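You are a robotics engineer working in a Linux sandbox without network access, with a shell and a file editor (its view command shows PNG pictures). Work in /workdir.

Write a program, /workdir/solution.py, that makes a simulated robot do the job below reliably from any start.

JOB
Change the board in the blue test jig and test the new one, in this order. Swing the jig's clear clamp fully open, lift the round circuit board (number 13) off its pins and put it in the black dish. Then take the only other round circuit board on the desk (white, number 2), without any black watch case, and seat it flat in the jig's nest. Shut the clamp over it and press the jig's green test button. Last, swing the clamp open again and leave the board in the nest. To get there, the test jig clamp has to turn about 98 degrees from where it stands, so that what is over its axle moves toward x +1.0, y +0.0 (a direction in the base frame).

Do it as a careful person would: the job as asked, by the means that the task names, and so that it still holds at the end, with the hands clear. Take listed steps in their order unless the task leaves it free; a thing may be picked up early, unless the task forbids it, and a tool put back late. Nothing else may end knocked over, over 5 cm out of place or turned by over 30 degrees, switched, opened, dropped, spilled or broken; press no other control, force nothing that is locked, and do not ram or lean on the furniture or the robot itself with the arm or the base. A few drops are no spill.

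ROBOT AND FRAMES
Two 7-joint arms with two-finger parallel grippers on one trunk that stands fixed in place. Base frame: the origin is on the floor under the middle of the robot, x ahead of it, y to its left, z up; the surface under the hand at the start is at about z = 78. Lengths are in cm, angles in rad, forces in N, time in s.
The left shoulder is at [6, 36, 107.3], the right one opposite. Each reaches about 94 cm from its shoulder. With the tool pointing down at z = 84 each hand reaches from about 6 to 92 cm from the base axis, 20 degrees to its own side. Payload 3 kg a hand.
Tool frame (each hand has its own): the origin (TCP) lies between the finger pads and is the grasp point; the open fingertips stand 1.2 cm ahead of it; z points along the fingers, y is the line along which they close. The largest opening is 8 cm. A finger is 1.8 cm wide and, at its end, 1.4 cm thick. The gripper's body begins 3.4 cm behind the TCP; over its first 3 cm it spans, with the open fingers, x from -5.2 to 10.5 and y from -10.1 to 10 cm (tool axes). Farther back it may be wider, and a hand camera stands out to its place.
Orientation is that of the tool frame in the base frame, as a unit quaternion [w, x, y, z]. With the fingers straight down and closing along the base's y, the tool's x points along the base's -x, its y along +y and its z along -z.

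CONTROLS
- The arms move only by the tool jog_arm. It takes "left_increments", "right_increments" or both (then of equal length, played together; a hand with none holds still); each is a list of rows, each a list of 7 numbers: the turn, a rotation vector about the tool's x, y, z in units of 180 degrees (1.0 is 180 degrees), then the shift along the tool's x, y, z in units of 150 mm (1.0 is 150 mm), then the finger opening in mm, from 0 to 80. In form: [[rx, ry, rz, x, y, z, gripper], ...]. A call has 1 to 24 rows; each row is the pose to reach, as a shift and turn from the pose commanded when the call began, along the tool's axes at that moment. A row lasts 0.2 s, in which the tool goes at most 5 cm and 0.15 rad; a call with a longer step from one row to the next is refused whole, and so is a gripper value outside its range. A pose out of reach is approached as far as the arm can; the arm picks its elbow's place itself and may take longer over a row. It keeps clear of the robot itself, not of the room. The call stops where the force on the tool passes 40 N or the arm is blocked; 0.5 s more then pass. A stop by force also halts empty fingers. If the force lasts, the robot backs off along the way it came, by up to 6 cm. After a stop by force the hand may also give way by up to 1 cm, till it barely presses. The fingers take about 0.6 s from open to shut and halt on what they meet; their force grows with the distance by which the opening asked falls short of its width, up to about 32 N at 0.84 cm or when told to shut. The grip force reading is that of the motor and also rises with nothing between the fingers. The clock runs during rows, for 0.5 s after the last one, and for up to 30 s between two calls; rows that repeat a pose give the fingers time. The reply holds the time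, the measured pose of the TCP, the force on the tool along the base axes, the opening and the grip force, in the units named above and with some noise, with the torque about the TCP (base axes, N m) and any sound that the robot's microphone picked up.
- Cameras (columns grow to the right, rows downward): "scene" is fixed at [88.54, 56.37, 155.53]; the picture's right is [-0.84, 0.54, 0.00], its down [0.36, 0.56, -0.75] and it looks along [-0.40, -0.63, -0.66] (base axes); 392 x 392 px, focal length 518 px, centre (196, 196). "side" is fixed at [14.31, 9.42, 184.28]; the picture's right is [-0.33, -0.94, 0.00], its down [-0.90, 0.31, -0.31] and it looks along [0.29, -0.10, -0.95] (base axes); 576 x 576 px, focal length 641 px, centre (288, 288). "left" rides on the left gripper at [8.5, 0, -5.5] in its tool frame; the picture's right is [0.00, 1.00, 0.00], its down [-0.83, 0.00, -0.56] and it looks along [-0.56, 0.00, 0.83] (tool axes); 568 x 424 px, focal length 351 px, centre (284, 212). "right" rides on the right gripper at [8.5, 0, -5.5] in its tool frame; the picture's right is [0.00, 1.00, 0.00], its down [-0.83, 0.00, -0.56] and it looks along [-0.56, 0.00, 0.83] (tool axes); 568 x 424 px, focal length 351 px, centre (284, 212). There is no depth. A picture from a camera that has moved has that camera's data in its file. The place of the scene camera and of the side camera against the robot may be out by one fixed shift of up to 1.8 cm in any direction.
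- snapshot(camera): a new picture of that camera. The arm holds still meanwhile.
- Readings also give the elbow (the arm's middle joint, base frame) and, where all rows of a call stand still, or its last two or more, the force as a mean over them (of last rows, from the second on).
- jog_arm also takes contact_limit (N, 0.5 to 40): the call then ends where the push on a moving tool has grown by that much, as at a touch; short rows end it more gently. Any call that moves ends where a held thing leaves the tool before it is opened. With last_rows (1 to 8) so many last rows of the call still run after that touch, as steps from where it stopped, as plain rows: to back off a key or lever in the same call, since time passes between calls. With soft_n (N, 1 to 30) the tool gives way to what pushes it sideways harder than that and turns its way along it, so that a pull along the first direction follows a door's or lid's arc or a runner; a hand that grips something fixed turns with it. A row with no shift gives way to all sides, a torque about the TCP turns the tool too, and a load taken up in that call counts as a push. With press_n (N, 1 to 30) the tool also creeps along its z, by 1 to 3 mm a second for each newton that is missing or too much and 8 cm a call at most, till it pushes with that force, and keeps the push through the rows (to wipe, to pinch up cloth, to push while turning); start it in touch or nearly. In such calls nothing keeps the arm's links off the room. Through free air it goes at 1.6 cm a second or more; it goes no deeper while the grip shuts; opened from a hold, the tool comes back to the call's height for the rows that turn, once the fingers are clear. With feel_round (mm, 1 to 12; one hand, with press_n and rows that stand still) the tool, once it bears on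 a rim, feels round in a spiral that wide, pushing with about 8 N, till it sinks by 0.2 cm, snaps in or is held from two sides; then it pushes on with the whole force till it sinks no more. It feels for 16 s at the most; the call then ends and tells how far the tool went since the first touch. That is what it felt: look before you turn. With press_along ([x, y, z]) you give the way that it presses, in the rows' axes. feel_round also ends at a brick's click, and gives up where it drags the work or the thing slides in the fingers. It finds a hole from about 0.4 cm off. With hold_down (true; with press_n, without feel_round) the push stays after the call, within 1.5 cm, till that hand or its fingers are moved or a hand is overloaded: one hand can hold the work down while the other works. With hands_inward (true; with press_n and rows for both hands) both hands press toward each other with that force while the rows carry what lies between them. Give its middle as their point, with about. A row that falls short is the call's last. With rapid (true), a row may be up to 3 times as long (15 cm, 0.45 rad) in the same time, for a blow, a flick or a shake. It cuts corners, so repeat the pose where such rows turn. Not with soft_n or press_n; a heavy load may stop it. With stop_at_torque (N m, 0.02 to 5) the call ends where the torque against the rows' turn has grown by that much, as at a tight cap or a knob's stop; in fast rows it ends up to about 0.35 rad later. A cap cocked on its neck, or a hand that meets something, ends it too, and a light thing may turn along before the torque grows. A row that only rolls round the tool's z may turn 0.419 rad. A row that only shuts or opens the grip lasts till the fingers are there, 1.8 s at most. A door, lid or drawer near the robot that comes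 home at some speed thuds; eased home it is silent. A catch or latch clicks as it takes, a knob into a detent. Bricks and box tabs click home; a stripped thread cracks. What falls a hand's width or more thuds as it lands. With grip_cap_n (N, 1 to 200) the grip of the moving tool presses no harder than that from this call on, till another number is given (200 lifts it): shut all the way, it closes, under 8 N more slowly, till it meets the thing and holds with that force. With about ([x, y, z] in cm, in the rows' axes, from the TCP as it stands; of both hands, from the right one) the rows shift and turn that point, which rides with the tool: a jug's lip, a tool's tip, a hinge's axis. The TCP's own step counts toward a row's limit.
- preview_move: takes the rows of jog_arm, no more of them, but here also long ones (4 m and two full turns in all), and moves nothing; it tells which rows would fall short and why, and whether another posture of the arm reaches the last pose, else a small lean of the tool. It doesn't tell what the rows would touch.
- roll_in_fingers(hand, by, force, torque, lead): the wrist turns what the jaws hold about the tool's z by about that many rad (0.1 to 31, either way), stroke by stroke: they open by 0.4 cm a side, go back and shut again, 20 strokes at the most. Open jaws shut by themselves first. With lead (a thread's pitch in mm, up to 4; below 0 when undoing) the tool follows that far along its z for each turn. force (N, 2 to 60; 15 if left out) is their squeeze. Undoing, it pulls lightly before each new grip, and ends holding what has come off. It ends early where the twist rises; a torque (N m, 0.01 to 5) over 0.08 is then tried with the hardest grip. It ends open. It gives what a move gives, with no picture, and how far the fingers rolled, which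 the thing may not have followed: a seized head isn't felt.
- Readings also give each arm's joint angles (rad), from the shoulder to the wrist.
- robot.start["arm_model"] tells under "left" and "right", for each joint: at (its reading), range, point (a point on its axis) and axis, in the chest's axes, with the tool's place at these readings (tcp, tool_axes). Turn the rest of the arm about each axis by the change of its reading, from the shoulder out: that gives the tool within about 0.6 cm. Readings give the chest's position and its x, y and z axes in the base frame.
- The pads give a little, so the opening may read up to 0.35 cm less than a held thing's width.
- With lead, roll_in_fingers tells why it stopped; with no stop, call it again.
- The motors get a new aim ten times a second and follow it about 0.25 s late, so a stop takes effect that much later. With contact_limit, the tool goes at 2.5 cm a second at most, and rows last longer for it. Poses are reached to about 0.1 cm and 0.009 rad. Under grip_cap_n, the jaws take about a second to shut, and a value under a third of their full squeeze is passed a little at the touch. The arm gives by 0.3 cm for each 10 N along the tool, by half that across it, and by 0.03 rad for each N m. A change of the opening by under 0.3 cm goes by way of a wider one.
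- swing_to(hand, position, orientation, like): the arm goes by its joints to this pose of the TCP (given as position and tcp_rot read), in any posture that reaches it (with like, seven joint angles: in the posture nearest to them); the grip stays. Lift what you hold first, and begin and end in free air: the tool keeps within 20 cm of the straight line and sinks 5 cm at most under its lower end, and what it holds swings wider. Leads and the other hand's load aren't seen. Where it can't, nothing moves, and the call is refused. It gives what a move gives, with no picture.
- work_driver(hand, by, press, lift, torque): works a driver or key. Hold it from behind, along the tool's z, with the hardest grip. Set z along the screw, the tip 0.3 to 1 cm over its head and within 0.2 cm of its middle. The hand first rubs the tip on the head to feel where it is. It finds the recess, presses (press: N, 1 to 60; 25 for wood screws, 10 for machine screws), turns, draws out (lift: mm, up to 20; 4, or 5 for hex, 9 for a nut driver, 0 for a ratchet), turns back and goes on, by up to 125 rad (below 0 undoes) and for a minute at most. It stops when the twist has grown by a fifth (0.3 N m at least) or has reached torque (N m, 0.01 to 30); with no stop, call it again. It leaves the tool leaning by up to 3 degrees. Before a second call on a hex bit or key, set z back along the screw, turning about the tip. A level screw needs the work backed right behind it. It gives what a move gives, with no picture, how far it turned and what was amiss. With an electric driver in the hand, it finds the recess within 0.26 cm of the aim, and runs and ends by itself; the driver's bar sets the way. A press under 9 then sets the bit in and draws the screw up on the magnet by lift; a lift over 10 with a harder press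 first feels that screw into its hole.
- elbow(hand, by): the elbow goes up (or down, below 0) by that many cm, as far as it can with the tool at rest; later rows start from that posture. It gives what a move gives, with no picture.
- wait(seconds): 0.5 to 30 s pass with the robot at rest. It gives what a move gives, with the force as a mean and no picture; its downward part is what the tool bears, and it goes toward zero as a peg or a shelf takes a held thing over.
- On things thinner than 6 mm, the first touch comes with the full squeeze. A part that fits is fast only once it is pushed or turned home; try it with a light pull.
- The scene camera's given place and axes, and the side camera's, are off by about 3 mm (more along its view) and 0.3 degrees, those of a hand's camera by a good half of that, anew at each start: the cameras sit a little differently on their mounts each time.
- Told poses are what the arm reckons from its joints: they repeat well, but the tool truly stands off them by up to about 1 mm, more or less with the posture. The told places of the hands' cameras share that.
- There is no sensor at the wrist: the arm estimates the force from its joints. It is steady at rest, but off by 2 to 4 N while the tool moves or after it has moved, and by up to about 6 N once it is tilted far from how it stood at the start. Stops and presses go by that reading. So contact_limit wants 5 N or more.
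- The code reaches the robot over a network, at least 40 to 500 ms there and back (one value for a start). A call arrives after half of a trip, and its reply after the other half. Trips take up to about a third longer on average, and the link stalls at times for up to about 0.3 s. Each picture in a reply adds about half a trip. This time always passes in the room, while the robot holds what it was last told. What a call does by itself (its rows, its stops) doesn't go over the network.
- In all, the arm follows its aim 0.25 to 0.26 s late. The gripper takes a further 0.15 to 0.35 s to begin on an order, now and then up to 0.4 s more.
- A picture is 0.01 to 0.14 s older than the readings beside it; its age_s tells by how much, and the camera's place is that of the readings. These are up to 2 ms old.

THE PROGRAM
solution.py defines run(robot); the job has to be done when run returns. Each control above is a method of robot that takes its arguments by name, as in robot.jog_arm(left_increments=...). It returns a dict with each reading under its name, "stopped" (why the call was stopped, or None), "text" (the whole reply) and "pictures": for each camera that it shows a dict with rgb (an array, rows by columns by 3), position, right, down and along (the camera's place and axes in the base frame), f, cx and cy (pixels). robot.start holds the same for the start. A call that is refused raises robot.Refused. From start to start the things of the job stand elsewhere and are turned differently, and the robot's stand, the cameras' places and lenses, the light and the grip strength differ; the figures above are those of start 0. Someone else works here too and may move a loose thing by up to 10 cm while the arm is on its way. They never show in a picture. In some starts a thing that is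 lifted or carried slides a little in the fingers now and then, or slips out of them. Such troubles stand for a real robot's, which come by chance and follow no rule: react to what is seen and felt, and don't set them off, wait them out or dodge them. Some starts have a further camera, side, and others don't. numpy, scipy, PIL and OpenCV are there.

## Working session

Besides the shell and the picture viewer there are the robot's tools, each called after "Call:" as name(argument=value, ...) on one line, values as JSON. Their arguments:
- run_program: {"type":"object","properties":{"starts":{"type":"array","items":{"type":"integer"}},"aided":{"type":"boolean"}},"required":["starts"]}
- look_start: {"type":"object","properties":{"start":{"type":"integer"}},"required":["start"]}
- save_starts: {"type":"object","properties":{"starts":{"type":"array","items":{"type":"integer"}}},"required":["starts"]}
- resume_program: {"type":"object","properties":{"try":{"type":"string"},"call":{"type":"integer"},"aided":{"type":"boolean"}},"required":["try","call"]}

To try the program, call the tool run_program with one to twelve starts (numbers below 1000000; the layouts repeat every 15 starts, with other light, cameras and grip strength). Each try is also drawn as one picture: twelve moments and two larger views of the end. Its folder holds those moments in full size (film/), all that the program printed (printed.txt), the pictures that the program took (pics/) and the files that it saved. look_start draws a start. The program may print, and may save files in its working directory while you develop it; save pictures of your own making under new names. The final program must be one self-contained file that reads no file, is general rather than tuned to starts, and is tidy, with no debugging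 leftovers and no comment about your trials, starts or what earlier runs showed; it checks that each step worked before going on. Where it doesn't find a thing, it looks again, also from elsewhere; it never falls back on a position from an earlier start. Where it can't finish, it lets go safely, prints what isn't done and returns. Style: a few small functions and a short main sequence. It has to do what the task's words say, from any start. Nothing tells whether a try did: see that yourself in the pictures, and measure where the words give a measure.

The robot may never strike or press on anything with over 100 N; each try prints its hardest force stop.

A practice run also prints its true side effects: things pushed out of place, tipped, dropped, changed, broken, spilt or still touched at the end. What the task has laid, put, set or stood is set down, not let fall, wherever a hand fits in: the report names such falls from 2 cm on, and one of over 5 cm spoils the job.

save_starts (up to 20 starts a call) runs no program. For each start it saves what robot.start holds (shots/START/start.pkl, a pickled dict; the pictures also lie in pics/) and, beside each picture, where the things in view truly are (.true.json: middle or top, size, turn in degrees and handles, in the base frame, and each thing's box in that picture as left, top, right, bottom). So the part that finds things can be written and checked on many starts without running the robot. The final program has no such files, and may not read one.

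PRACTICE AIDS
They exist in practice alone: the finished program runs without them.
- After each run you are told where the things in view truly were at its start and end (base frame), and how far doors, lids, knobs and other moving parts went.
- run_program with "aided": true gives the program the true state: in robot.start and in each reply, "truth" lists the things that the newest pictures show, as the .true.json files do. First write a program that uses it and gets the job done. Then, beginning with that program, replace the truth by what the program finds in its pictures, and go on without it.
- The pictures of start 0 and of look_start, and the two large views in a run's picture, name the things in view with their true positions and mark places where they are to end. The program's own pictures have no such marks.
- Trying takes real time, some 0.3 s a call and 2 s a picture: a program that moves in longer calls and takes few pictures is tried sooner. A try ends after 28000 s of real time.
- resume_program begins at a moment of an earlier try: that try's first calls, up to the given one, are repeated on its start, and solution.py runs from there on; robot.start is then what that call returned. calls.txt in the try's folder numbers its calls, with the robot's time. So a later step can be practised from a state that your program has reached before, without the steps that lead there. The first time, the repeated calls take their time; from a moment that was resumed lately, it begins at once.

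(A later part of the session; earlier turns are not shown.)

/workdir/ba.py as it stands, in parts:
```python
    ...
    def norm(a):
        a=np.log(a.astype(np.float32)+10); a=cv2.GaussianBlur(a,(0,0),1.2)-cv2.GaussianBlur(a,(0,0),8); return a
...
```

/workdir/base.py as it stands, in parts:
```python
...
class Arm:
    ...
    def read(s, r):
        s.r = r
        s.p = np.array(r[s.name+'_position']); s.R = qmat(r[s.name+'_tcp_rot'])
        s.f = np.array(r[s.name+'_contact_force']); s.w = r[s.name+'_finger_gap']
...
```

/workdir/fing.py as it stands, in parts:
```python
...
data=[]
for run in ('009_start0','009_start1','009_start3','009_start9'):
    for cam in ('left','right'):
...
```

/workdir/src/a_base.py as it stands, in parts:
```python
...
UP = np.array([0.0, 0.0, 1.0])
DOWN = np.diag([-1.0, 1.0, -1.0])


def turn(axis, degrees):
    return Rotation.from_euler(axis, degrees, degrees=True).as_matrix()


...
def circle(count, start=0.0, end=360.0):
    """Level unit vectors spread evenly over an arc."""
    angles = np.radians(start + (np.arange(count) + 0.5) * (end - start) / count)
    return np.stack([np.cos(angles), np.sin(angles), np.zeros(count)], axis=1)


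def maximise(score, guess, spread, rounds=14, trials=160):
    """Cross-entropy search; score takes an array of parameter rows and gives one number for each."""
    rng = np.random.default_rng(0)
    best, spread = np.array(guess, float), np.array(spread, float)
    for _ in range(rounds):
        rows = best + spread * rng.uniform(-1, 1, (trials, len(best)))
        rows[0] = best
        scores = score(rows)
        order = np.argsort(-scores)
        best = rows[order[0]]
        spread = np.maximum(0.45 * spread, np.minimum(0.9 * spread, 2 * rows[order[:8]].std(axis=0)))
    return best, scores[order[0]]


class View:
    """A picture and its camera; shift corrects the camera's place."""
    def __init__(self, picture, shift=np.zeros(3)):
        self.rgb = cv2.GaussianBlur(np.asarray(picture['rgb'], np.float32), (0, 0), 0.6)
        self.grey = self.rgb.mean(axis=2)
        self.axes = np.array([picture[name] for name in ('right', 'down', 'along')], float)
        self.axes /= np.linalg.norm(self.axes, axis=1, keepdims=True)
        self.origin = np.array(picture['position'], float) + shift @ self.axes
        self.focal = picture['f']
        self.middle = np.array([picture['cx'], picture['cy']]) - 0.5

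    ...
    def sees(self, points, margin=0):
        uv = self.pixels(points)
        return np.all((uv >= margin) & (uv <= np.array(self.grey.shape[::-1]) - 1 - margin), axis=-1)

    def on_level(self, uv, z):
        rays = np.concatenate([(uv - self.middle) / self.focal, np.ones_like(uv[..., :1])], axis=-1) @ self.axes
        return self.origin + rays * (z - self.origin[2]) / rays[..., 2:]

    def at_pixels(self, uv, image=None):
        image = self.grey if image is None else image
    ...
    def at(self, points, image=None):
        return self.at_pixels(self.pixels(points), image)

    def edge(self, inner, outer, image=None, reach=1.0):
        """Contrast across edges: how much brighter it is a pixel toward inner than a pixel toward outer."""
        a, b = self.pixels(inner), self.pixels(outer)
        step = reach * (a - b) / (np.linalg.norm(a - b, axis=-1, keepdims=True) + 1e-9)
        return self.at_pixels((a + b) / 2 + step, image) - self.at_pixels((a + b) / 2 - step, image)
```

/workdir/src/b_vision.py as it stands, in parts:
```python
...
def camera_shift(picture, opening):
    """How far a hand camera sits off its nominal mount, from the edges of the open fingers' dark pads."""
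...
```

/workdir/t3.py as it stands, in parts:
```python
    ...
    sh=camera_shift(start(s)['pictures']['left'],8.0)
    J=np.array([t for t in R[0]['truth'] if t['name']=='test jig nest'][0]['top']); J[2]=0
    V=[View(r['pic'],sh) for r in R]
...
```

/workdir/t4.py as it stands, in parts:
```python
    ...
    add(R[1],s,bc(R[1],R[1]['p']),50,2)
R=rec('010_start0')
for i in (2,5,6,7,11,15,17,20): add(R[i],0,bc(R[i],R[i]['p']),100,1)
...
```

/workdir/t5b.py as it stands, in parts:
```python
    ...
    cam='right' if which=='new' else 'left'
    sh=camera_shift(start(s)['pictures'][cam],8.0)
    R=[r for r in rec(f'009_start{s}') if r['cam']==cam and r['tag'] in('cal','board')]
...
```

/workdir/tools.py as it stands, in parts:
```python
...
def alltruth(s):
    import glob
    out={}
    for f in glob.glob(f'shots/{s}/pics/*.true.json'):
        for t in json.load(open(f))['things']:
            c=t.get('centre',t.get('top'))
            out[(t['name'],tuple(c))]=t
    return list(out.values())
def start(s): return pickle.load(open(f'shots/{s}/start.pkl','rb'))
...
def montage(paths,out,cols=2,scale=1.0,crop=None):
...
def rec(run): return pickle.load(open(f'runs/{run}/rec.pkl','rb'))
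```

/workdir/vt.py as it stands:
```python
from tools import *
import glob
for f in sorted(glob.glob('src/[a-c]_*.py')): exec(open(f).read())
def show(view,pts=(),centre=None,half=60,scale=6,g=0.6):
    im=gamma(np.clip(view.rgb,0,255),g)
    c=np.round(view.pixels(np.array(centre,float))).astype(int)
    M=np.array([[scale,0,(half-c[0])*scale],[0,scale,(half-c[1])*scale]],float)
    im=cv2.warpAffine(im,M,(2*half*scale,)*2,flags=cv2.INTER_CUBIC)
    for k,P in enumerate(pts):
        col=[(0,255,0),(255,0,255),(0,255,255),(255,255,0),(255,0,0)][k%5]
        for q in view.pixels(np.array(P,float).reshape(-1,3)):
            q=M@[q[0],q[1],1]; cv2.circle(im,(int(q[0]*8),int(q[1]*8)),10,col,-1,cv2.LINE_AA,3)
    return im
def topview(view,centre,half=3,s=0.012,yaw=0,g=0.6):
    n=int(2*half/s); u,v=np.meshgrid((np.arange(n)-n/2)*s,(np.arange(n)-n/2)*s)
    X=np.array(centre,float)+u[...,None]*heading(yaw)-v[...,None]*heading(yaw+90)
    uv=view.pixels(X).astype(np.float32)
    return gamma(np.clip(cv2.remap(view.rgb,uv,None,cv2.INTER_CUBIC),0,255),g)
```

View /workdir/pics/m.png

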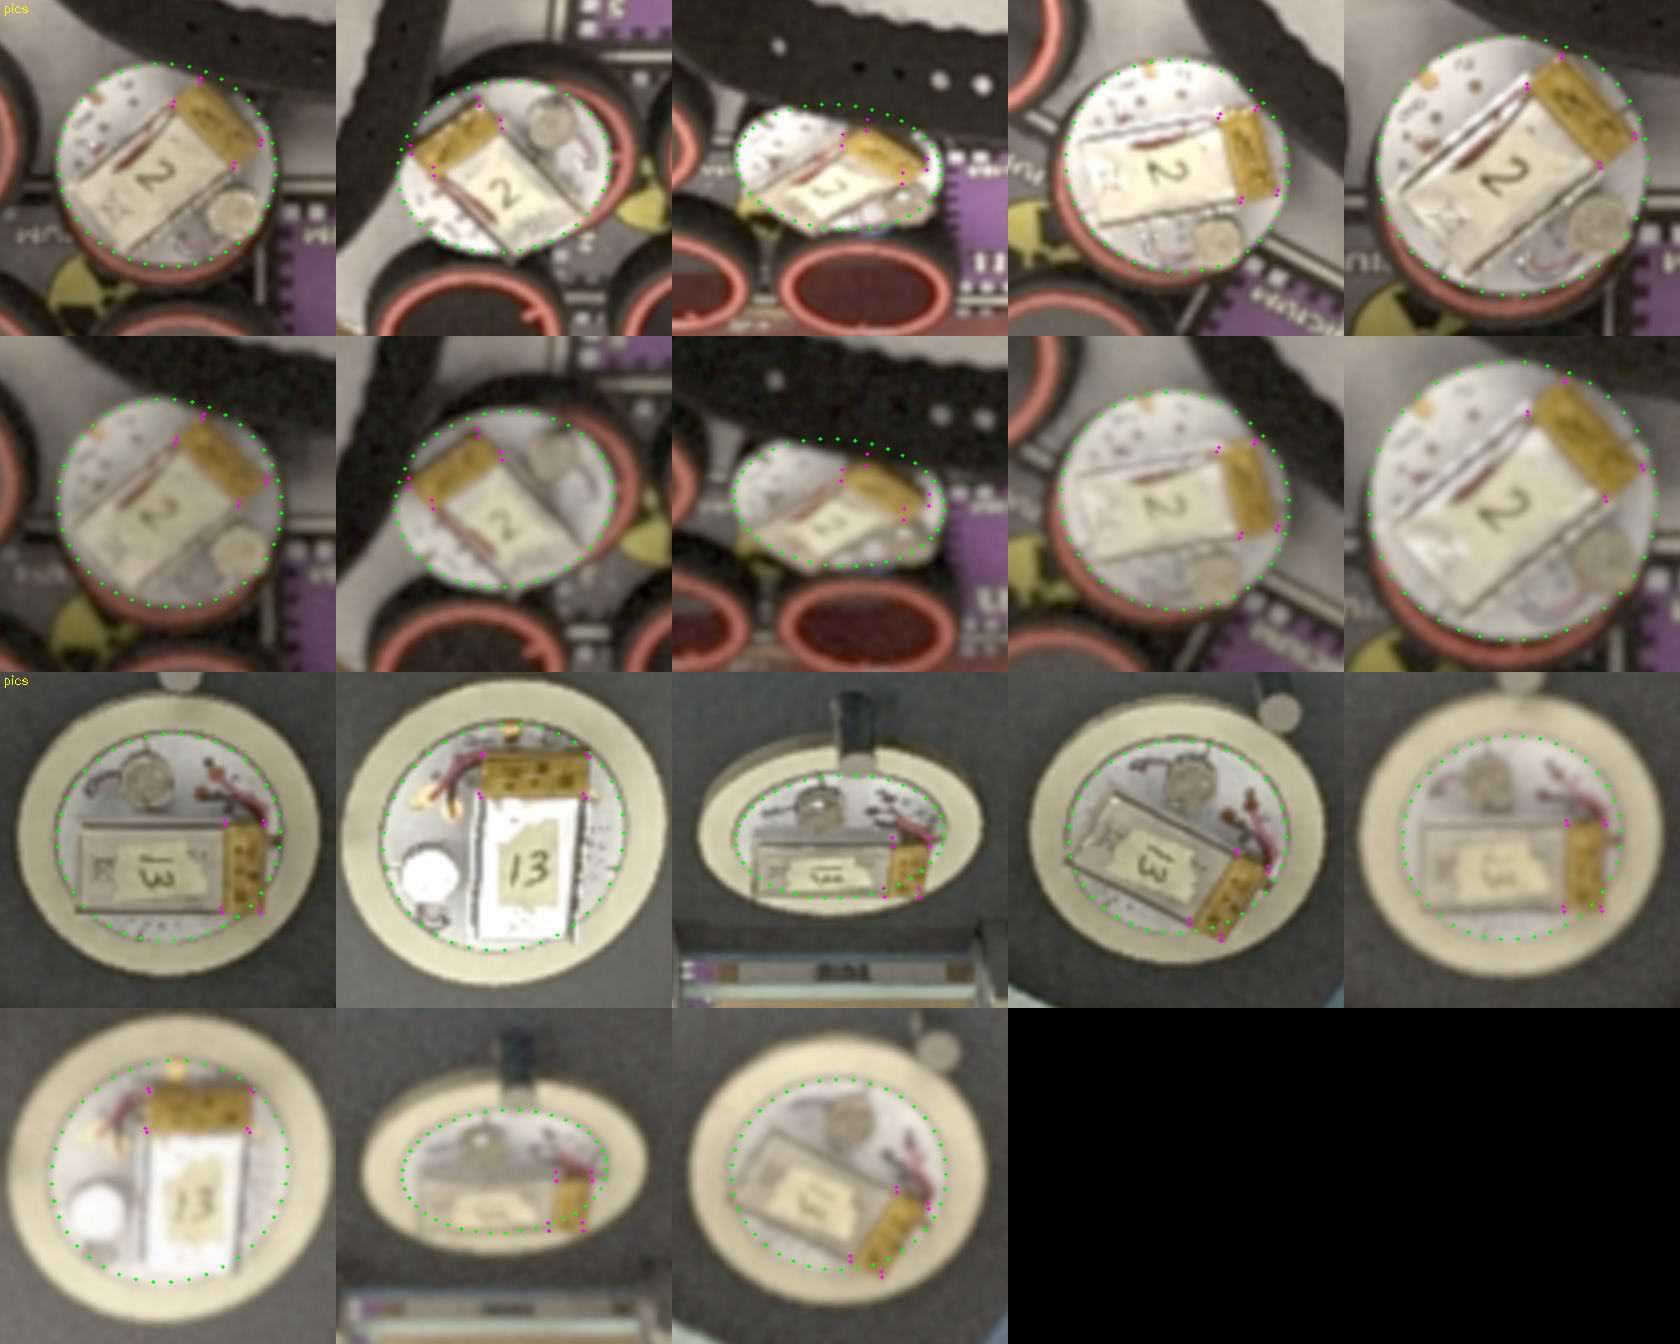

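```bash
cd /workdir; python3 - <<'EOF'
s=open('src/a_base.py').read()
s=s.replace("""        self.grey = self.rgb.mean(axis=2)
""","""        self.grey = self.rgb.mean(axis=2)
        self.value = self.rgb.max(axis=2)
        red, green, blue = np.moveaxis(np.log(self.rgb + 15), 2, 0)
        self.light, self.yellow, self.green = (red + green + blue) / 3, (red + green) / 2 - blue, green - red
""")
s=s.replace("""    def on_level(self, uv, z):
        rays = np.concatenate([(uv - self.middle) / self.focal, np.ones_like(uv[..., :1])], axis=-1) @ self.axes
        return self.origin + rays * (z - self.origin[2]) / rays[..., 2:]

""","")
s+='''
    def blobs(self, image, z, radius, count):
        """The places on level z where a spot of about this radius stands out most in the image."""
        step = radius / 2.5
        x, y = np.meshgrid(np.arange(*DESK_X, step), np.arange(*DESK_Y, step))
        points = np.stack([x, y, np.full_like(x, z)], axis=-1)
        level = self.at(points, image)
        spots = cv2.GaussianBlur(level, (0, 0), 1.3) - cv2.GaussianBlur(level, (0, 0), 3.2)
        peaks = (spots >= cv2.dilate(spots, np.ones((5, 5)))) & self.sees(points, 3)
        return points[peaks][np.argsort(-spots[peaks])[:count]]
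'''
s=s.replace("DOWN = np.diag([-1.0, 1.0, -1.0])\n","DOWN = np.diag([-1.0, 1.0, -1.0])\nDESK_Z = 78.0\nDESK_X, DESK_Y = (15.0, 100.0), (-65.0, 65.0)\n")
s=s.replace('''def maximise(''','''def place(poses, points):
    """Points of a thing in the base frame. A pose is x, y, z, yaw; several poses give several sets of points."""
    poses = np.asarray(poses, float)
    cos, sin = np.cos(np.radians(poses[..., 3:4])), np.sin(np.radians(poses[..., 3:4]))
    x, y, z = np.moveaxis(np.asarray(points, float), -1, 0)
    x, y, z = cos * x - sin * y, sin * x + cos * y, z + 0 * cos
    placed = np.stack([x, y, z], axis=-1) + poses[..., None, :3]
    return placed[..., 0, :] if np.ndim(points) == 1 else placed


def line(a, b, count):
    return np.linspace(a, b, 2 * count + 1)[1::2]


def support(contrast):
    """How well an outline is borne out along its whole length; a few strong edges count for little."""
    return np.sqrt(np.clip(contrast, 0, None)).mean(axis=-1)


def maximise(''')
open('src/a_base.py','w').write(s)
EOF
cat > src/c_things.py <<'EOF'


# ---------------------------------------------------------------- the jig
# Its pose is the middle of the top of the nest's ring, with x toward the clamp's hinge.

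JIG_HEIGHT = 4.4
RING_RADIUS, BUTTON_RADIUS = 2.38, 0.78
FLASH, TEST, ERASE = np.array([[-8.3, 1.4, -0.03], [-8.3, -3.0, -0.03], [-8.3, -7.4, -0.03]])
DISPLAY = np.array([-5.3, -3.0, -0.45])


def spin(points, step):
    """Poses at each of the points, in every yaw."""
    return np.array([[*point, yaw] for point in points for yaw in np.arange(-180, 180, step)]).reshape(-1, 4)


def jig_candidates(view):
    """Poses at which the three coloured buttons and the lit display stand out from the dark panel."""
    poses = spin(view.blobs(view.green, DESK_Z + JIG_HEIGHT, 0.8, 25), 3)
    poses[:, :3] = place(poses, -TEST)

    def stands_out(image, points):
        panel = [(TEST + FLASH) / 2, (TEST + ERASE) / 2, TEST + [6, -3, 0]]
        return view.at(place(poses, points), image).mean(axis=1) - view.at(place(poses, panel), image).mean(axis=1)

    spot = 0.3 * circle(4)
    scores = np.min([stands_out(view.green, TEST + spot) / 0.4, stands_out(view.yellow, FLASH + spot) / 0.6,
                     stands_out(view.light, ERASE + spot) / 0.7,
                     stands_out(view.green, DISPLAY + line([0, -3, 0], [0, 3, 0], 12)) / 0.2], axis=0)
    return [poses[i] for i in np.argsort(-scores)[:1] if scores[i] > 0.4]


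def fit_jig(views, guess):
    """The pose that puts the rims of the ring and the buttons on edges, or None if they are not there."""
    normals = np.vstack([circle(60)] + [circle(20)] * 3)
    rims = np.vstack([RING_RADIUS * circle(60)] + [button + BUTTON_RADIUS * circle(20) for button in (FLASH, TEST, ERASE)])

    def contrast(view, poses, reach):
        points = place(poses, rims)
        return view.sees(points, 2) * view.edge(place(poses, rims - normals / 100), place(poses, rims + normals / 100),
                                                view.value, reach)

    pose, _ = maximise(lambda poses: sum(support(contrast(v, poses, 3)) for v in views), guess, [0.5, 0.5, 0.5, 3], 6, 500)
    pose, _ = maximise(lambda poses: sum(support(contrast(v, poses, 1)) for v in views), pose, [0.15, 0.15, 0.3, 1])
    share = min(np.mean(contrast(v, pose, 1.5)[v.sees(place(pose, rims), 2)] > 8) for v in views)
    return pose if share > 0.65 else None


def read_display(view, jig, words):
    """Which of the words the display shows, or None."""
    down, across = np.meshgrid(np.linspace(0.8, -0.8, 32), np.linspace(4.0, -4.0, 160), indexing='ij')
    text = view.at(place(jig, (DISPLAY + np.stack([down, across, 0 * down], axis=-1)).reshape(-1, 3)).reshape(32, 160, 3))

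    def cropped(image):
        x, y, width, height = cv2.boundingRect(np.uint8(image > (image.min() + image.max()) / 2))
        return cv2.GaussianBlur(cv2.resize(np.float32(image[y:y + height, x:x + width]), (96, 16)), (0, 0), 1.2).ravel()

    def likeness(word):
        drawn = cv2.putText(np.zeros((90, 700), np.uint8), word, (10, 70), cv2.FONT_HERSHEY_SIMPLEX, 2, 255, 9)
        return np.corrcoef(cropped(text), cropped(drawn))[0, 1]

    print({w: round(likeness(w), 2) for w in words}); DBG.append(text)
    word = max(words, key=likeness)
    return word if likeness(word) > 0.3 else None
DBG=[]
EOF
cat > t6.py <<'EOF'
from vt import *
import time
np.set_printoptions(precision=3,suppress=True)
for s in range(15):
    st=start(s); J=[t['top'] for t in alltruth(s) if t['name']=='test jig nest'][0]
    print(s,{c:[np.round(p-[*J[:2],82.4,0],1).tolist() for p in jig_candidates(View(pic))] for c,pic in st['pictures'].items()})
for run,s in [('010_start0',0),('009_start3',3)]:
    sh={c:camera_shift(start(s)['pictures'][c],8.0) for c in ('left','right')}
    for r in rec(run):
        v=View(r['pic'],sh[r['cam']]); t=time.time(); c=jig_candidates(v)
        if c:
            p=fit_jig([v],c[0]); print(r['cam'],r['tag'],c[0],p,'%.2f'%(time.time()-t),end=' ')
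            if p is not None: print(read_display(v,p,['READY','LID OPEN','NO BOARD']))
montage([np.repeat(d[...,None],3,2).astype(np.uint8) for d in DBG],'pics/m.png',4,2)
EOF
python3 t6.py
```

```text
0 {'scene': [[0.4, 2.3, 0.0, 0.0]], 'right': [[25.8, -36.9, 0.0, -81.0]], 'left': [[5.5, 40.3, 0.0, 114.0]], 'side': [[-0.4, 0.3, 0.0, -3.0]]}
1 {'scene': [[0.3, -0.1, 0.0, -3.0]], 'right': [[-0.1, -0.4, 0.0, -3.0]], 'left': [[0.1, 0.0, 0.0, 0.0]], 'side': [[-1.3, -0.1, 0.0, -3.0]]}
2 {'scene': [[0.6, 1.4, 0.0, -3.0]], 'right': [[25.0, -37.2, 0.0, -87.0]], 'left': [[-0.0, 0.3, 0.0, 3.0]], 'side': [[-1.0, 1.9, 0.0, 3.0]]}
3 {'scene': [[0.1, -1.6, 0.0, -6.0]], 'right': [[-15.8, -3.2, 0.0, 72.0]], 'left': [[0.1, -0.7, 0.0, -6.0]], 'side': [[-0.7, -0.9, 0.0, -3.0]]}
4 {'scene': [[0.4, -1.0, 0.0, -6.0]], 'right': [[27.6, -10.9, 0.0, -6.0]], 'left': [[0.4, -1.0, 0.0, -6.0]], 'side': [[-0.8, -0.4, 0.0, 0.0]]}
5 {'scene': [[-0.4, 0.3, 0.0, 3.0]], 'right': [[-0.8, 1.5, 0.0, 9.0]], 'left': [[0.1, -0.7, 0.0, -6.0]], 'side': [[-0.5, -0.4, 0.0, 0.0]]}
6 {'scene': [[1.1, -0.5, 0.0, 0.0]], 'right': [[24.8, -36.8, 0.0, -84.0]], 'left': [[-0.4, 0.9, 0.0, 3.0]], 'side': [[-0.0, 0.2, 0.0, 3.0]]}
7 {'scene': [[1.1, 1.7, 0.0, 0.0]], 'right': [[-0.5, -54.8, 0.0, -156.0]], 'left': [[-0.1, -0.3, 0.0, -3.0]], 'side': [[0.4, 0.4, 0.0, 0.0]]}
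8 {'scene': [[0.3, 0.5, 0.0, 3.0]], 'right': [[25.0, -37.0, 0.0, -87.0]], 'left': [[6.0, 33.8, 0.0, -27.0]], 'side': [[7.9, 40.2, 0.0, 105.0]]}
9 {'scene': [[1.2, 1.1, 0.0, 6.0]], 'right': [[-16.2, -3.9, 0.0, 69.0]], 'left': [[-0.1, 1.1, 0.0, 6.0]], 'side': [[0.1, -1.2, 0.0, -3.0]]}
10 {'scene': [[0.4, -0.7, 0.0, -6.0]], 'right': [[-0.8, 1.2, 0.0, 9.0]], 'left': [[7.2, 40.4, 0.0, 111.0]], 'side': [[-0.3, -1.3, 0.0, -6.0]]}
11 {'scene': [[0.8, -0.4, 0.0, 0.0]], 'right': [[25.8, -37.3, 0.0, -84.0]], 'left': [[6.8, 40.4, 0.0, 111.0]], 'side': [[0.4, -1.0, 0.0, -6.0]]}
12 {'scene': [[0.6, 1.0, 0.0, 3.0]], 'right': [[25.1, -37.0, 0.0, -84.0]], 'left': [[-0.2, 0.2, 0.0, 0.0]], 'side': [[0.1, -0.4, 0.0, 0.0]]}
13 {'scene': [[1.2, 0.2, 0.0, 3.0]], 'right': [[25.4, -37.1, 0.0, -84.0]], 'left': [[0.3, -0.3, 0.0, -3.0]], 'side': [[0.4, -0.2, 0.0, 0.0]]}
14 {'scene': [[0.9, -0.9, 0.0, -3.0]], 'right': [[25.7, -37.5, 0.0, -87.0]], 'left': [[0.3, -0.5, 0.0, -3.0]], 'side': [[-0.1, -0.2, 0.0, -3.0]]}
left closed [66.966 11.482 82.43  -3.   ] [66.706 11.698 82.406  0.205] 0.11 {'READY': np.float64(0.84), 'LID OPEN': np.float64(0.02), 'NO BOARD': np.float64(-0.06)}
READY
left open [67.088 11.036 82.43  -6.   ] [66.763 11.65  82.445 -0.131] 0.11 {'READY': np.float64(-0.03), 'LID OPEN': np.float64(0.81), 'NO BOARD': np.float64(0.03)}
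LID OPEN
left oldhover [ 79.76   2.86  82.43 -90.  ] None 0.11 left oldpre [ 65.661   4.071  82.43  -81.   ] None 0.11 left oldgrip [ 68.437   4.873  82.43  -57.   ] None 0.11 left oldheld [ 65.15    3.988  82.43  -87.   ] None 0.11 left dish1 [66.768 10.716 82.43  -6.   ] [66.619 11.564 82.485 -0.233] 0.11 {'READY': np.float64(-0.08), 'LID OPEN': np.float64(-0.13), 'NO BOARD': np.float64(0.47)}
NO BOARD
left dish2 [ 47.394 -19.039  82.43  105.   ] None 0.11 left indish [ 33.858  -8.607  82.43  -72.   ] None 0.11 right board [ 72.215 -21.133  82.43   81.   ] None 0.11 right newhover [ 88.582 -32.988  82.43  141.   ] None 0.11 right newpre1 [66.61  -7.588 82.43  93.   ] None 0.11 right newpre [65.869 -6.819 82.43  96.   ] None 0.10 right newgrip [65.459 -7.351 82.43  99.   ] None 0.10 right newheld [ 92.221 -25.049  82.43  -81.   ] None 0.11 right nest12 [ 87.523 -36.385  82.43  153.   ] None 0.11 right nest6 [ 87.523 -36.705  82.43  153.   ] None 0.11 right nest3 [ 87.477 -37.165  82.43  156.   ] None 0.11 right nest0.6 [ 88.725 -33.238  82.43  129.   ] None 0.11 right nest0 [104.077 -27.055  82.43  -27.   ] None 0.11 right released [ 89.852 -32.432  82.43  120.   ] None 0.11 right after [ 87.912 -36.888  82.43  150.   ] None 0.11 left seated [66.652 12.35  82.43   3.   ] [66.732 11.681 82.463 -0.122] 0.11 {'READY': np.float64(-0.05), 'LID OPEN': np.float64(-0.08), 'NO BOARD': np.float64(0.62)}
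NO BOARD
left shut [66.141 12.771 82.43   6.   ] [66.352 11.875 82.421  1.316] 0.11 {'READY': np.float64(-0.04), 'LID OPEN': np.float64(-0.07), 'NO BOARD': np.float64(0.58)}
NO BOARD
left closed [66.332 17.15  82.43   3.   ] [66.603 16.44  82.367  0.042] 0.11 {'READY': np.float64(0.86), 'LID OPEN': np.float64(-0.02), 'NO BOARD': np.float64(-0.09)}
READY
left cal [66.332 17.15  82.43   3.   ] [66.635 16.499 82.372  0.104] 0.11 {'READY': np.float64(-0.02), 'LID OPEN': np.float64(0.76), 'NO BOARD': np.float64(0.02)}
LID OPEN
left cal [66.5  16.72 82.43  0.  ] [66.632 16.539 82.378  0.168] 0.11 {'READY': np.float64(-0.02), 'LID OPEN': np.float64(0.76), 'NO BOARD': np.float64(0.03)}
LID OPEN
left cal [66.5  16.4  82.43  0.  ] [66.65  16.504 82.367  0.129] 0.11 {'READY': np.float64(-0.03), 'LID OPEN': np.float64(0.72), 'NO BOARD': np.float64(0.02)}
LID OPEN
left cal [66.5  16.72 82.43  0.  ] [66.601 16.522 82.374  0.131] 0.11 {'READY': np.float64(-0.02), 'LID OPEN': np.float64(0.7), 'NO BOARD': np.float64(0.04)}
LID OPEN
left cal [66.646 15.962 82.43  -3.   ] [66.595 16.438 82.374  0.142] 0.11 {'READY': np.float64(0.01), 'LID OPEN': np.float64(0.74), 'NO BOARD': np.float64(0.03)}
LID OPEN
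left cal [66.646 15.962 82.43  -3.   ] [66.627 16.421 82.422  0.072] 0.11 {'READY': np.float64(-0.02), 'LID OPEN': np.float64(0.75), 'NO BOARD': np.float64(-0.01)}
LID OPEN
left cal [66.141 17.251 82.43   6.   ] [66.608 16.449 82.381  0.133] 0.11 {'READY': np.float64(-0.02), 'LID OPEN': np.float64(0.74), 'NO BOARD': np.float64(-0.01)}
LID OPEN
left cal [66.646 15.962 82.43  -3.   ] [66.568 16.471 82.429  0.046] 0.11 {'READY': np.float64(-0.03), 'LID OPEN': np.float64(0.7), 'NO BOARD': np.float64(0.03)}
LID OPEN
left gap [66.5  16.4  82.43  0.  ] [66.605 16.471 82.396  0.104] 0.11 {'READY': np.float64(-0.03), 'LID OPEN': np.float64(0.77), 'NO BOARD': np.float64(0.02)}
LID OPEN
left gap [66.141 17.251 82.43   6.   ] [66.606 16.481 82.371  0.101] 0.12 {'READY': np.float64(-0.03), 'LID OPEN': np.float64(0.76), 'NO BOARD': np.float64(0.02)}
LID OPEN
left gap [66.332 16.83  82.43   3.   ] [66.609 16.48  82.375  0.088] 0.12 {'READY': np.float64(-0.03), 'LID OPEN': np.float64(0.76), 'NO BOARD': np.float64(0.01)}
LID OPEN
right cal [ 75.003  -0.355  82.43  -24.   ] None 0.11 right cal [ 70.973  -8.105  82.43  171.   ] None 0.11 right cal [ 96.554 -17.625  82.43   21.   ] None 0.11 right cal [ 73.532   1.168  82.43  120.   ] None 0.11 right cal [ 67.552  -9.836  82.43  174.   ] None 0.11 right cal [86.492 16.51  82.43   3.   ] None 0.11 right cal [  72.073  -22.437   82.43  -147.   ] None 0.11 right cal [ 92.03  -20.652  82.43  -87.   ] None 0.11 right gap [76.884  4.688 82.43  84.   ] [76.792  4.915 81.98  89.096] 0.11 {'READY': np.float64(0.04), 'LID OPEN': np.float64(0.04), 'NO BOARD': np.float64(-0.1)}
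None
right gap [76.884  4.688 82.43  84.   ] [76.737  4.876 82.023 89.093] 0.11 {'READY': np.float64(0.03), 'LID OPEN': np.float64(0.04), 'NO BOARD': np.float64(-0.08)}
None
right board [ 73.212   1.808  82.43  120.   ] None 0.11 right board [ 67.123 -17.358  82.43  114.   ] None 0.11 right nest [66.5  16.72 82.43  0.  ] [66.767 16.57  82.371  0.021] 0.11 {'READY': np.float64(-0.02), 'LID OPEN': np.float64(0.79), 'NO BOARD': np.float64(0.01)}
LID OPEN
```

View /workdir/pics/m.png

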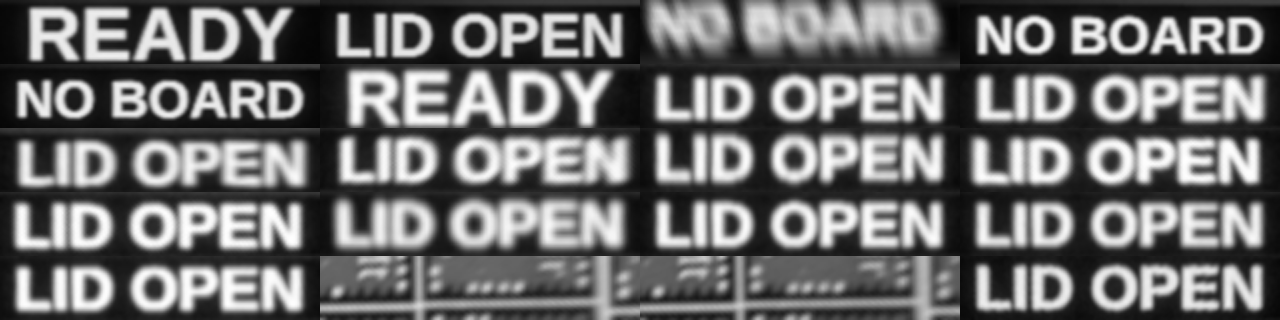

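```bash
cd /workdir; cat > src/c_things.py <<'EOF'


# ---------------------------------------------------------------- the jig
# Its pose is the middle of the top of the nest's ring, with x toward the clamp's hinge.

JIG_HEIGHT = 4.4
RING_RADIUS, BUTTON_RADIUS = 2.38, 0.78
FLASH, TEST, ERASE = np.array([[-8.3, 1.4, -0.03], [-8.3, -3.0, -0.03], [-8.3, -7.4, -0.03]])
DISPLAY = np.array([-5.4, -3.0, -0.5])
PANEL = np.array([[x, y, -0.5] for x, y in [(-8.3, -0.8), (-8.3, -5.2), (-11.5, 1.5), (-11.5, -7.5), (-5.4, -8.6),
                                            (-5.4, 2.6), (-2.5, -5), (-2.5, -8), (2.5, -6)]])
HINGE, KNOB, KNOB_RADIUS = np.array([3.6, 0.0, 1.2]), np.array([-6.0, 0.0, 1.7]), 0.8
SHUT, OPEN = 0.0, 100.0


def spin(points, step):
    """Poses at each of the points, in every yaw."""
    return np.array([[*point, yaw] for point in points for yaw in np.arange(-180, 180, step)]).reshape(-1, 4)


def jig_likeness(view, poses):
    """How clearly the three coloured buttons and the lit display stand out from an evenly dark panel."""
    def stands_out(image, points, usual):
        panel = np.quantile(view.at(place(poses, PANEL), image), 0.85, axis=-1)
        return np.clip(view.at(place(poses, points), image).mean(axis=-1) - panel, 0, None) / usual

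    spot = 0.5 * circle(6)
    parts = [stands_out(view.green, TEST + spot, 0.5), stands_out(view.yellow, FLASH + spot, 0.8),
             stands_out(view.light, ERASE + spot, 1.0),
             stands_out(view.green, DISPLAY + line([0, -3.5, 0], [0, 3.5, 0], 14), 0.3)]
    return np.min(parts, axis=0) + 0.2 * np.mean(parts, axis=0)


def jig_candidates(view):
    poses = spin(view.blobs(view.green, DESK_Z + JIG_HEIGHT, 0.8, 25), 3)
    poses[:, :3] = place(poses, -TEST)
    if not len(poses):
        return []
    pose, score = maximise(lambda rows: jig_likeness(view, rows), poses[np.argmax(jig_likeness(view, poses))],
                           [0.5, 0.5, 0, 4], 6)
    DBG.append(score)
    return [pose] if score > 0.55 else []


def fit_jig(views, guess):
    """The pose that puts the rims of the ring and the buttons on edges, or None if they are not there."""
    normals = np.vstack([circle(60)] + [circle(20)] * 3)
    rims = np.vstack([RING_RADIUS * circle(60)] + [button + BUTTON_RADIUS * circle(20) for button in (FLASH, TEST, ERASE)])

    def contrast(view, poses, reach):
        edges = view.edge(place(poses, rims - normals / 100), place(poses, rims + normals / 100), view.value, reach)
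        return edges * view.sees(place(poses, rims), 2)

    pose = guess
    for reach, spread, rounds, trials in ((3, [0.6, 0.6, 0.5, 4], 6, 600), (1, [0.15, 0.15, 0.3, 1], 14, 160)):
        pose, _ = maximise(lambda rows: sum(support(contrast(view, rows, reach)) for view in views),
                           pose, spread, rounds, trials)
    found = np.mean(contrast(views[0], pose, 1.5) > 8) > 0.65 and jig_likeness(views[0], pose) > 0.55
    return pose if found else None


def clamp_angle(view, jig):
    """The clamp's angle, from the bright edges of its plate and its dark knob."""
    def likeness(angle):
        def on_clamp(points):
            return place(jig, HINGE + points @ turn('y', angle).T)

        rim = np.vstack([line([-6.9, -2.6, 0.1], [-6.9, 2.6, 0.1], 20)] +
                        [line([-3, side, 0.1], [-6.8, side, 0.1], 10) for side in (-2.8, 2.8)])
        outward = np.repeat([[-0.3, 0, 0], [0, -0.3, 0], [0, 0.3, 0]], [20, 10, 10], axis=0)
        knob = on_clamp(KNOB)
        across = np.linalg.svd([knob - view.origin])[2][1:]
        outline = circle(24)[:, :2] @ across
        inside, outside = (view.at(knob + KNOB_RADIUS * size * outline, view.light) for size in (0.8, 1.2))
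        return support(outside - inside) * view.sees(knob)

    angles = np.arange(-4, 108.0)
    sc=[likeness(angle) for angle in angles]; DBG.append(sc)
    return angles[np.argmax(sc)]


def read_display(view, jig):
    """What the display says, or None."""
    down, across = np.meshgrid(np.linspace(0.85, -0.85, 32), np.linspace(4.0, -4.0, 160), indexing='ij')
    text = view.at(place(jig, DISPLAY + np.stack([down, across, 0 * down], axis=-1).reshape(-1, 3))).reshape(down.shape)

    def cropped(image):
        x, y, width, height = cv2.boundingRect(np.uint8(image >= image.min() / 2 + image.max() / 2))
        return cv2.GaussianBlur(cv2.resize(np.float32(image[y:y + height, x:x + width]), (96, 16)), (0, 0), 1.2).ravel()

    def likeness(words):
        drawn = cv2.putText(np.zeros((90, 700), np.uint8), words, (10, 70), cv2.FONT_HERSHEY_SIMPLEX, 2, 255, 9)
        return np.corrcoef(cropped(text), cropped(drawn))[0, 1]

    words = max(('READY', 'LID OPEN', 'NO BOARD'), key=likeness)
    return words if likeness(words) > 0.35 else None


# ---------------------------------------------------------------- the boards
# A board's pose is the middle of the top of its disc, with x along the battery toward its taped end.

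BOARD_RADIUS, BOARD_THICKNESS = 1.75, 0.3
BATTERY_LENGTH, BATTERY_WIDTH, BATTERY_HEIGHT, TAPE_LENGTH = 2.82, 1.44, 0.43, 0.6
OLD_BATTERY, NEW_BATTERY = np.array([0.01, -0.3, 0.0]), np.array([0.12, 0.06, 0.0])


def tape_outline(battery, eye):
    """Points and outward normals of the outline of the battery's yellow tape, seen from eye in the board's frame."""
    front, half = battery[0] + BATTERY_LENGTH / 2, BATTERY_WIDTH / 2
    corners = np.array([[front - TAPE_LENGTH, half], [front - TAPE_LENGTH, -half], [front, -half], [front, half]])
    corners = np.column_stack([corners + [0, battery[1]], np.full(4, BATTERY_HEIGHT)])
    normals = np.repeat([[-1.0, 0, 0], [0, -1, 0], [1, 0, 0], [0, 1, 0]], [10, 5, 10, 5], axis=0)
    points = np.vstack([line(corners[i], corners[(i + 1) % 4], count) for i, count in enumerate([10, 5, 10, 5])])
    shows_wall = (np.sum((eye - points) * normals, axis=1) > 0) & (normals[:, 0] >= 0)
    points[shows_wall, 2] = 0.15
    return points, normals


def board_likeness(view, poses, battery):
    """How much a place looks like a pale disc with yellow tape at one end of it."""
    tape = battery + line([1.1, -0.6, BATTERY_HEIGHT], [1.1, 0.6, BATTERY_HEIGHT], 5)
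    disc = np.vstack([1.4 * circle(12, 65, 295), 0.5 * circle(5, 70, 290)])
    around = 2.25 * circle(24)
    yellow_tape, yellow_disc = view.at(place(poses, tape), view.yellow), view.at(place(poses, disc), view.yellow)
    disc_light = view.at(place(poses, disc), view.light)
    yellow = np.quantile(yellow_tape, 0.3, axis=-1) - np.quantile(yellow_disc, 0.8, axis=-1)
    pale = np.quantile(disc_light, 0.2, axis=-1) - view.at(place(poses, tape), view.light).mean(axis=-1)
    tint = np.median(view.at(place(poses, disc), view.green), axis=-1) - view.at(place(poses, tape), view.green).mean(axis=-1)
    rim, beyond = view.at(place(poses, 1.4 * circle(24)), view.rgb), view.at(place(poses, around), view.rgb)
    outline = np.quantile(np.abs(np.log((rim + 15) / (beyond + 15))).max(axis=-1), 0.25, axis=-1)
    return np.min([yellow / 0.5, (pale + 0.25) / 0.3, (tint + 0.05) / 0.1, outline / 0.15, 1.5 + 0 * tint], axis=0) + 0.3 * yellow


def board_candidates(view, battery, z):
    poses = spin(view.blobs(view.yellow, z + BATTERY_HEIGHT, 0.55, 150), 15)
    poses[:, :3] = place(poses, -battery - [1.1, 0, BATTERY_HEIGHT])
    if not len(poses):
        return []
    scores = board_likeness(view, poses, battery).reshape(-1, 24)
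    best = poses.reshape(-1, 24, 4)[np.arange(len(scores)), scores.argmax(axis=1)][np.argsort(-scores.max(axis=1))[:8]]
    fits = [maximise(lambda rows: board_likeness(view, rows, battery), pose, [0.3, 0.3, 0, 15], 4, 60) for pose in best]
    return sorted(fits, key=lambda fit: -fit[1])
DBG=[]
EOF
cat > t6.py <<'EOF'
from vt import *
import time
np.set_printoptions(precision=2,suppress=True)
for s in range(15):
    st=start(s); J=[t['top'] for t in alltruth(s) if t['name']=='test jig nest'][0]
    B=np.array([t['centre'] for t in alltruth(s) if t['name']=='circuit board' and t['centre'][2]<81][0])
    o=''
    for c,pic in st['pictures'].items():
        v=View(pic); DBG.clear(); p=jig_candidates(v)
        o+=f"| {c} {DBG[0]:.2f} "+(f"{np.linalg.norm(p[0][:2]-J[:2]):.1f} {p[0][3]:.0f} " if p else '')
    o+='   B'
    for c,pic in st['pictures'].items():
        v=View(pic); t=time.time(); f=board_candidates(v,NEW_BATTERY,79.4)
        d=[np.linalg.norm(p[:2]-B[:2])<3 for p,_ in f]; near=[np.linalg.norm(p[:2]-J[:2])<8 for p,_ in f]
        tr=[sc for (p,sc),k in zip(f,d) if k]; fa=[sc for (p,sc),k,n in zip(f,d,near) if not k and not n]
        o+=f"| {c[:2]} {'%.2f'%tr[0] if tr else ('--' if v.sees(B) else '  ')} ({fa[0]:.2f}) "
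    print(s,o,'%.2f'%(time.time()-t))
EOF
python3 t6.py
```

```text
0 | scene 1.28 2.6 1 | right 0.18 | left 0.35 | side 1.49 1.0 1    B| sc -- (1.75) | ri 1.54 (1.82) | le    (1.68) | si -- (1.77)  0.08
1 | scene 1.35 0.5 1 | right 1.77 0.2 -1 | left 1.67 0.2 1 | side 1.29 1.6 1    B| sc -- (1.58) | ri -- (1.78) | le    (1.71) | si -- (1.74)  0.08
2 | scene 1.20 1.9 -2 | right 0.34 | left 1.59 0.3 -0 | side 1.47 1.7 0    B| sc -- (1.64) | ri 1.48 (1.80) | le    (1.66) | si -- (1.68)  0.08
3 | scene 1.47 0.3 4 | right 0.30 | left 1.18 0.2 -2 | side 1.58 0.9 1    B| sc -- (1.74) | ri 1.25 (1.62) | le    (1.73) | si -- (1.77)  0.08
4 | scene 0.91 0.7 -2 | right 0.24 | left 1.63 0.0 1 | side 1.33 1.0 3    B| sc 1.54 (1.38) | ri 1.47 (1.88) | le    (1.77) | si -- (1.68)  0.08
5 | scene 1.01 0.3 -1 | right 1.37 0.2 -2 | left 1.52 0.3 0 | side 1.33 0.4 -1    B| sc 1.35 (1.39) | ri -- (1.69) | le    (1.73) | si -- (1.58)  0.08
6 | scene 1.26 1.4 -1 | right 0.92 7.7 46 | left 1.51 0.4 1 | side 1.13 0.1 2    B| sc 1.19 (1.38) | ri 1.38 (1.80) | le    (1.49) | si -- (1.78)  0.08
7 | scene 1.32 2.1 -1 | right 0.33 | left 1.54 0.3 0 | side 1.49 0.8 0    B| sc 1.37 (1.48) | ri -- (1.65) | le    (1.75) | si -- (1.76)  0.08
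8 | scene 1.14 0.6 -0 | right 0.76 7.8 48 | left 0.53 | side 0.24    B| sc 1.43 (1.64) | ri 1.40 (1.72) | le    (1.62) | si -- (1.82)  0.08
9 | scene 0.99 1.9 -1 | right 0.23 | left 1.61 0.3 2 | side 1.53 0.6 0    B| sc 1.73 (1.49) | ri 1.37 (1.79) | le    (1.77) | si -- (1.75)  0.08
10 | scene 1.23 0.4 -1 | right 1.59 0.7 3 | left 0.50 | side 1.37 0.7 -2    B| sc 1.24 (1.51) | ri -- (1.76) | le    (1.74) | si 1.37 (1.73)  0.08
11 | scene 1.25 0.8 1 | right 0.17 | left 0.46 | side 1.39 0.5 -1    B| sc -- (1.73) | ri 1.51 (1.85) | le    (1.71) | si -- (1.73)  0.08
12 | scene 1.14 1.0 -1 | right 0.20 | left 1.50 0.3 -1 | side 1.50 0.5 0    B| sc -- (1.31) | ri 1.40 (1.81) | le    (1.75) | si -- (1.67)  0.08
13 | scene 1.25 1.3 1 | right 0.33 | left 1.45 0.4 1 | side 1.55 0.5 -0    B| sc -- (1.68) | ri 1.60 (1.78) | le    (1.69) | si -- (1.76)  0.08
14 | scene 1.37 1.0 -1 | right 0.25 | left 1.49 0.2 -1 | side 1.55 0.6 3    B| sc -- (1.69) | ri 1.32 (1.62) | le    (1.74) | si -- (1.69)  0.08
```

```bash
cd /workdir; cat > t7.py <<'EOF'
from vt import *
ims=[]
for s in range(0,15,2):
    st=start(s)
    B=np.array([t['centre'] for t in alltruth(s) if t['name']=='circuit board' and t['centre'][2]<81][0])
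    for c in ('scene','side','right'):
        v=View(st['pictures'][c]); f=board_candidates(v,NEW_BATTERY,79.4)
        ims.append(topview(v,B,3.5,0.055,132,g=0.8))
        for p,sc in f[:3]: ims.append(topview(v,p[:3],3.5,0.055,p[3],g=0.8))
montage(ims,'pics/m.png',12)
EOF
python3 t7.py
```

```text
(no output)
```

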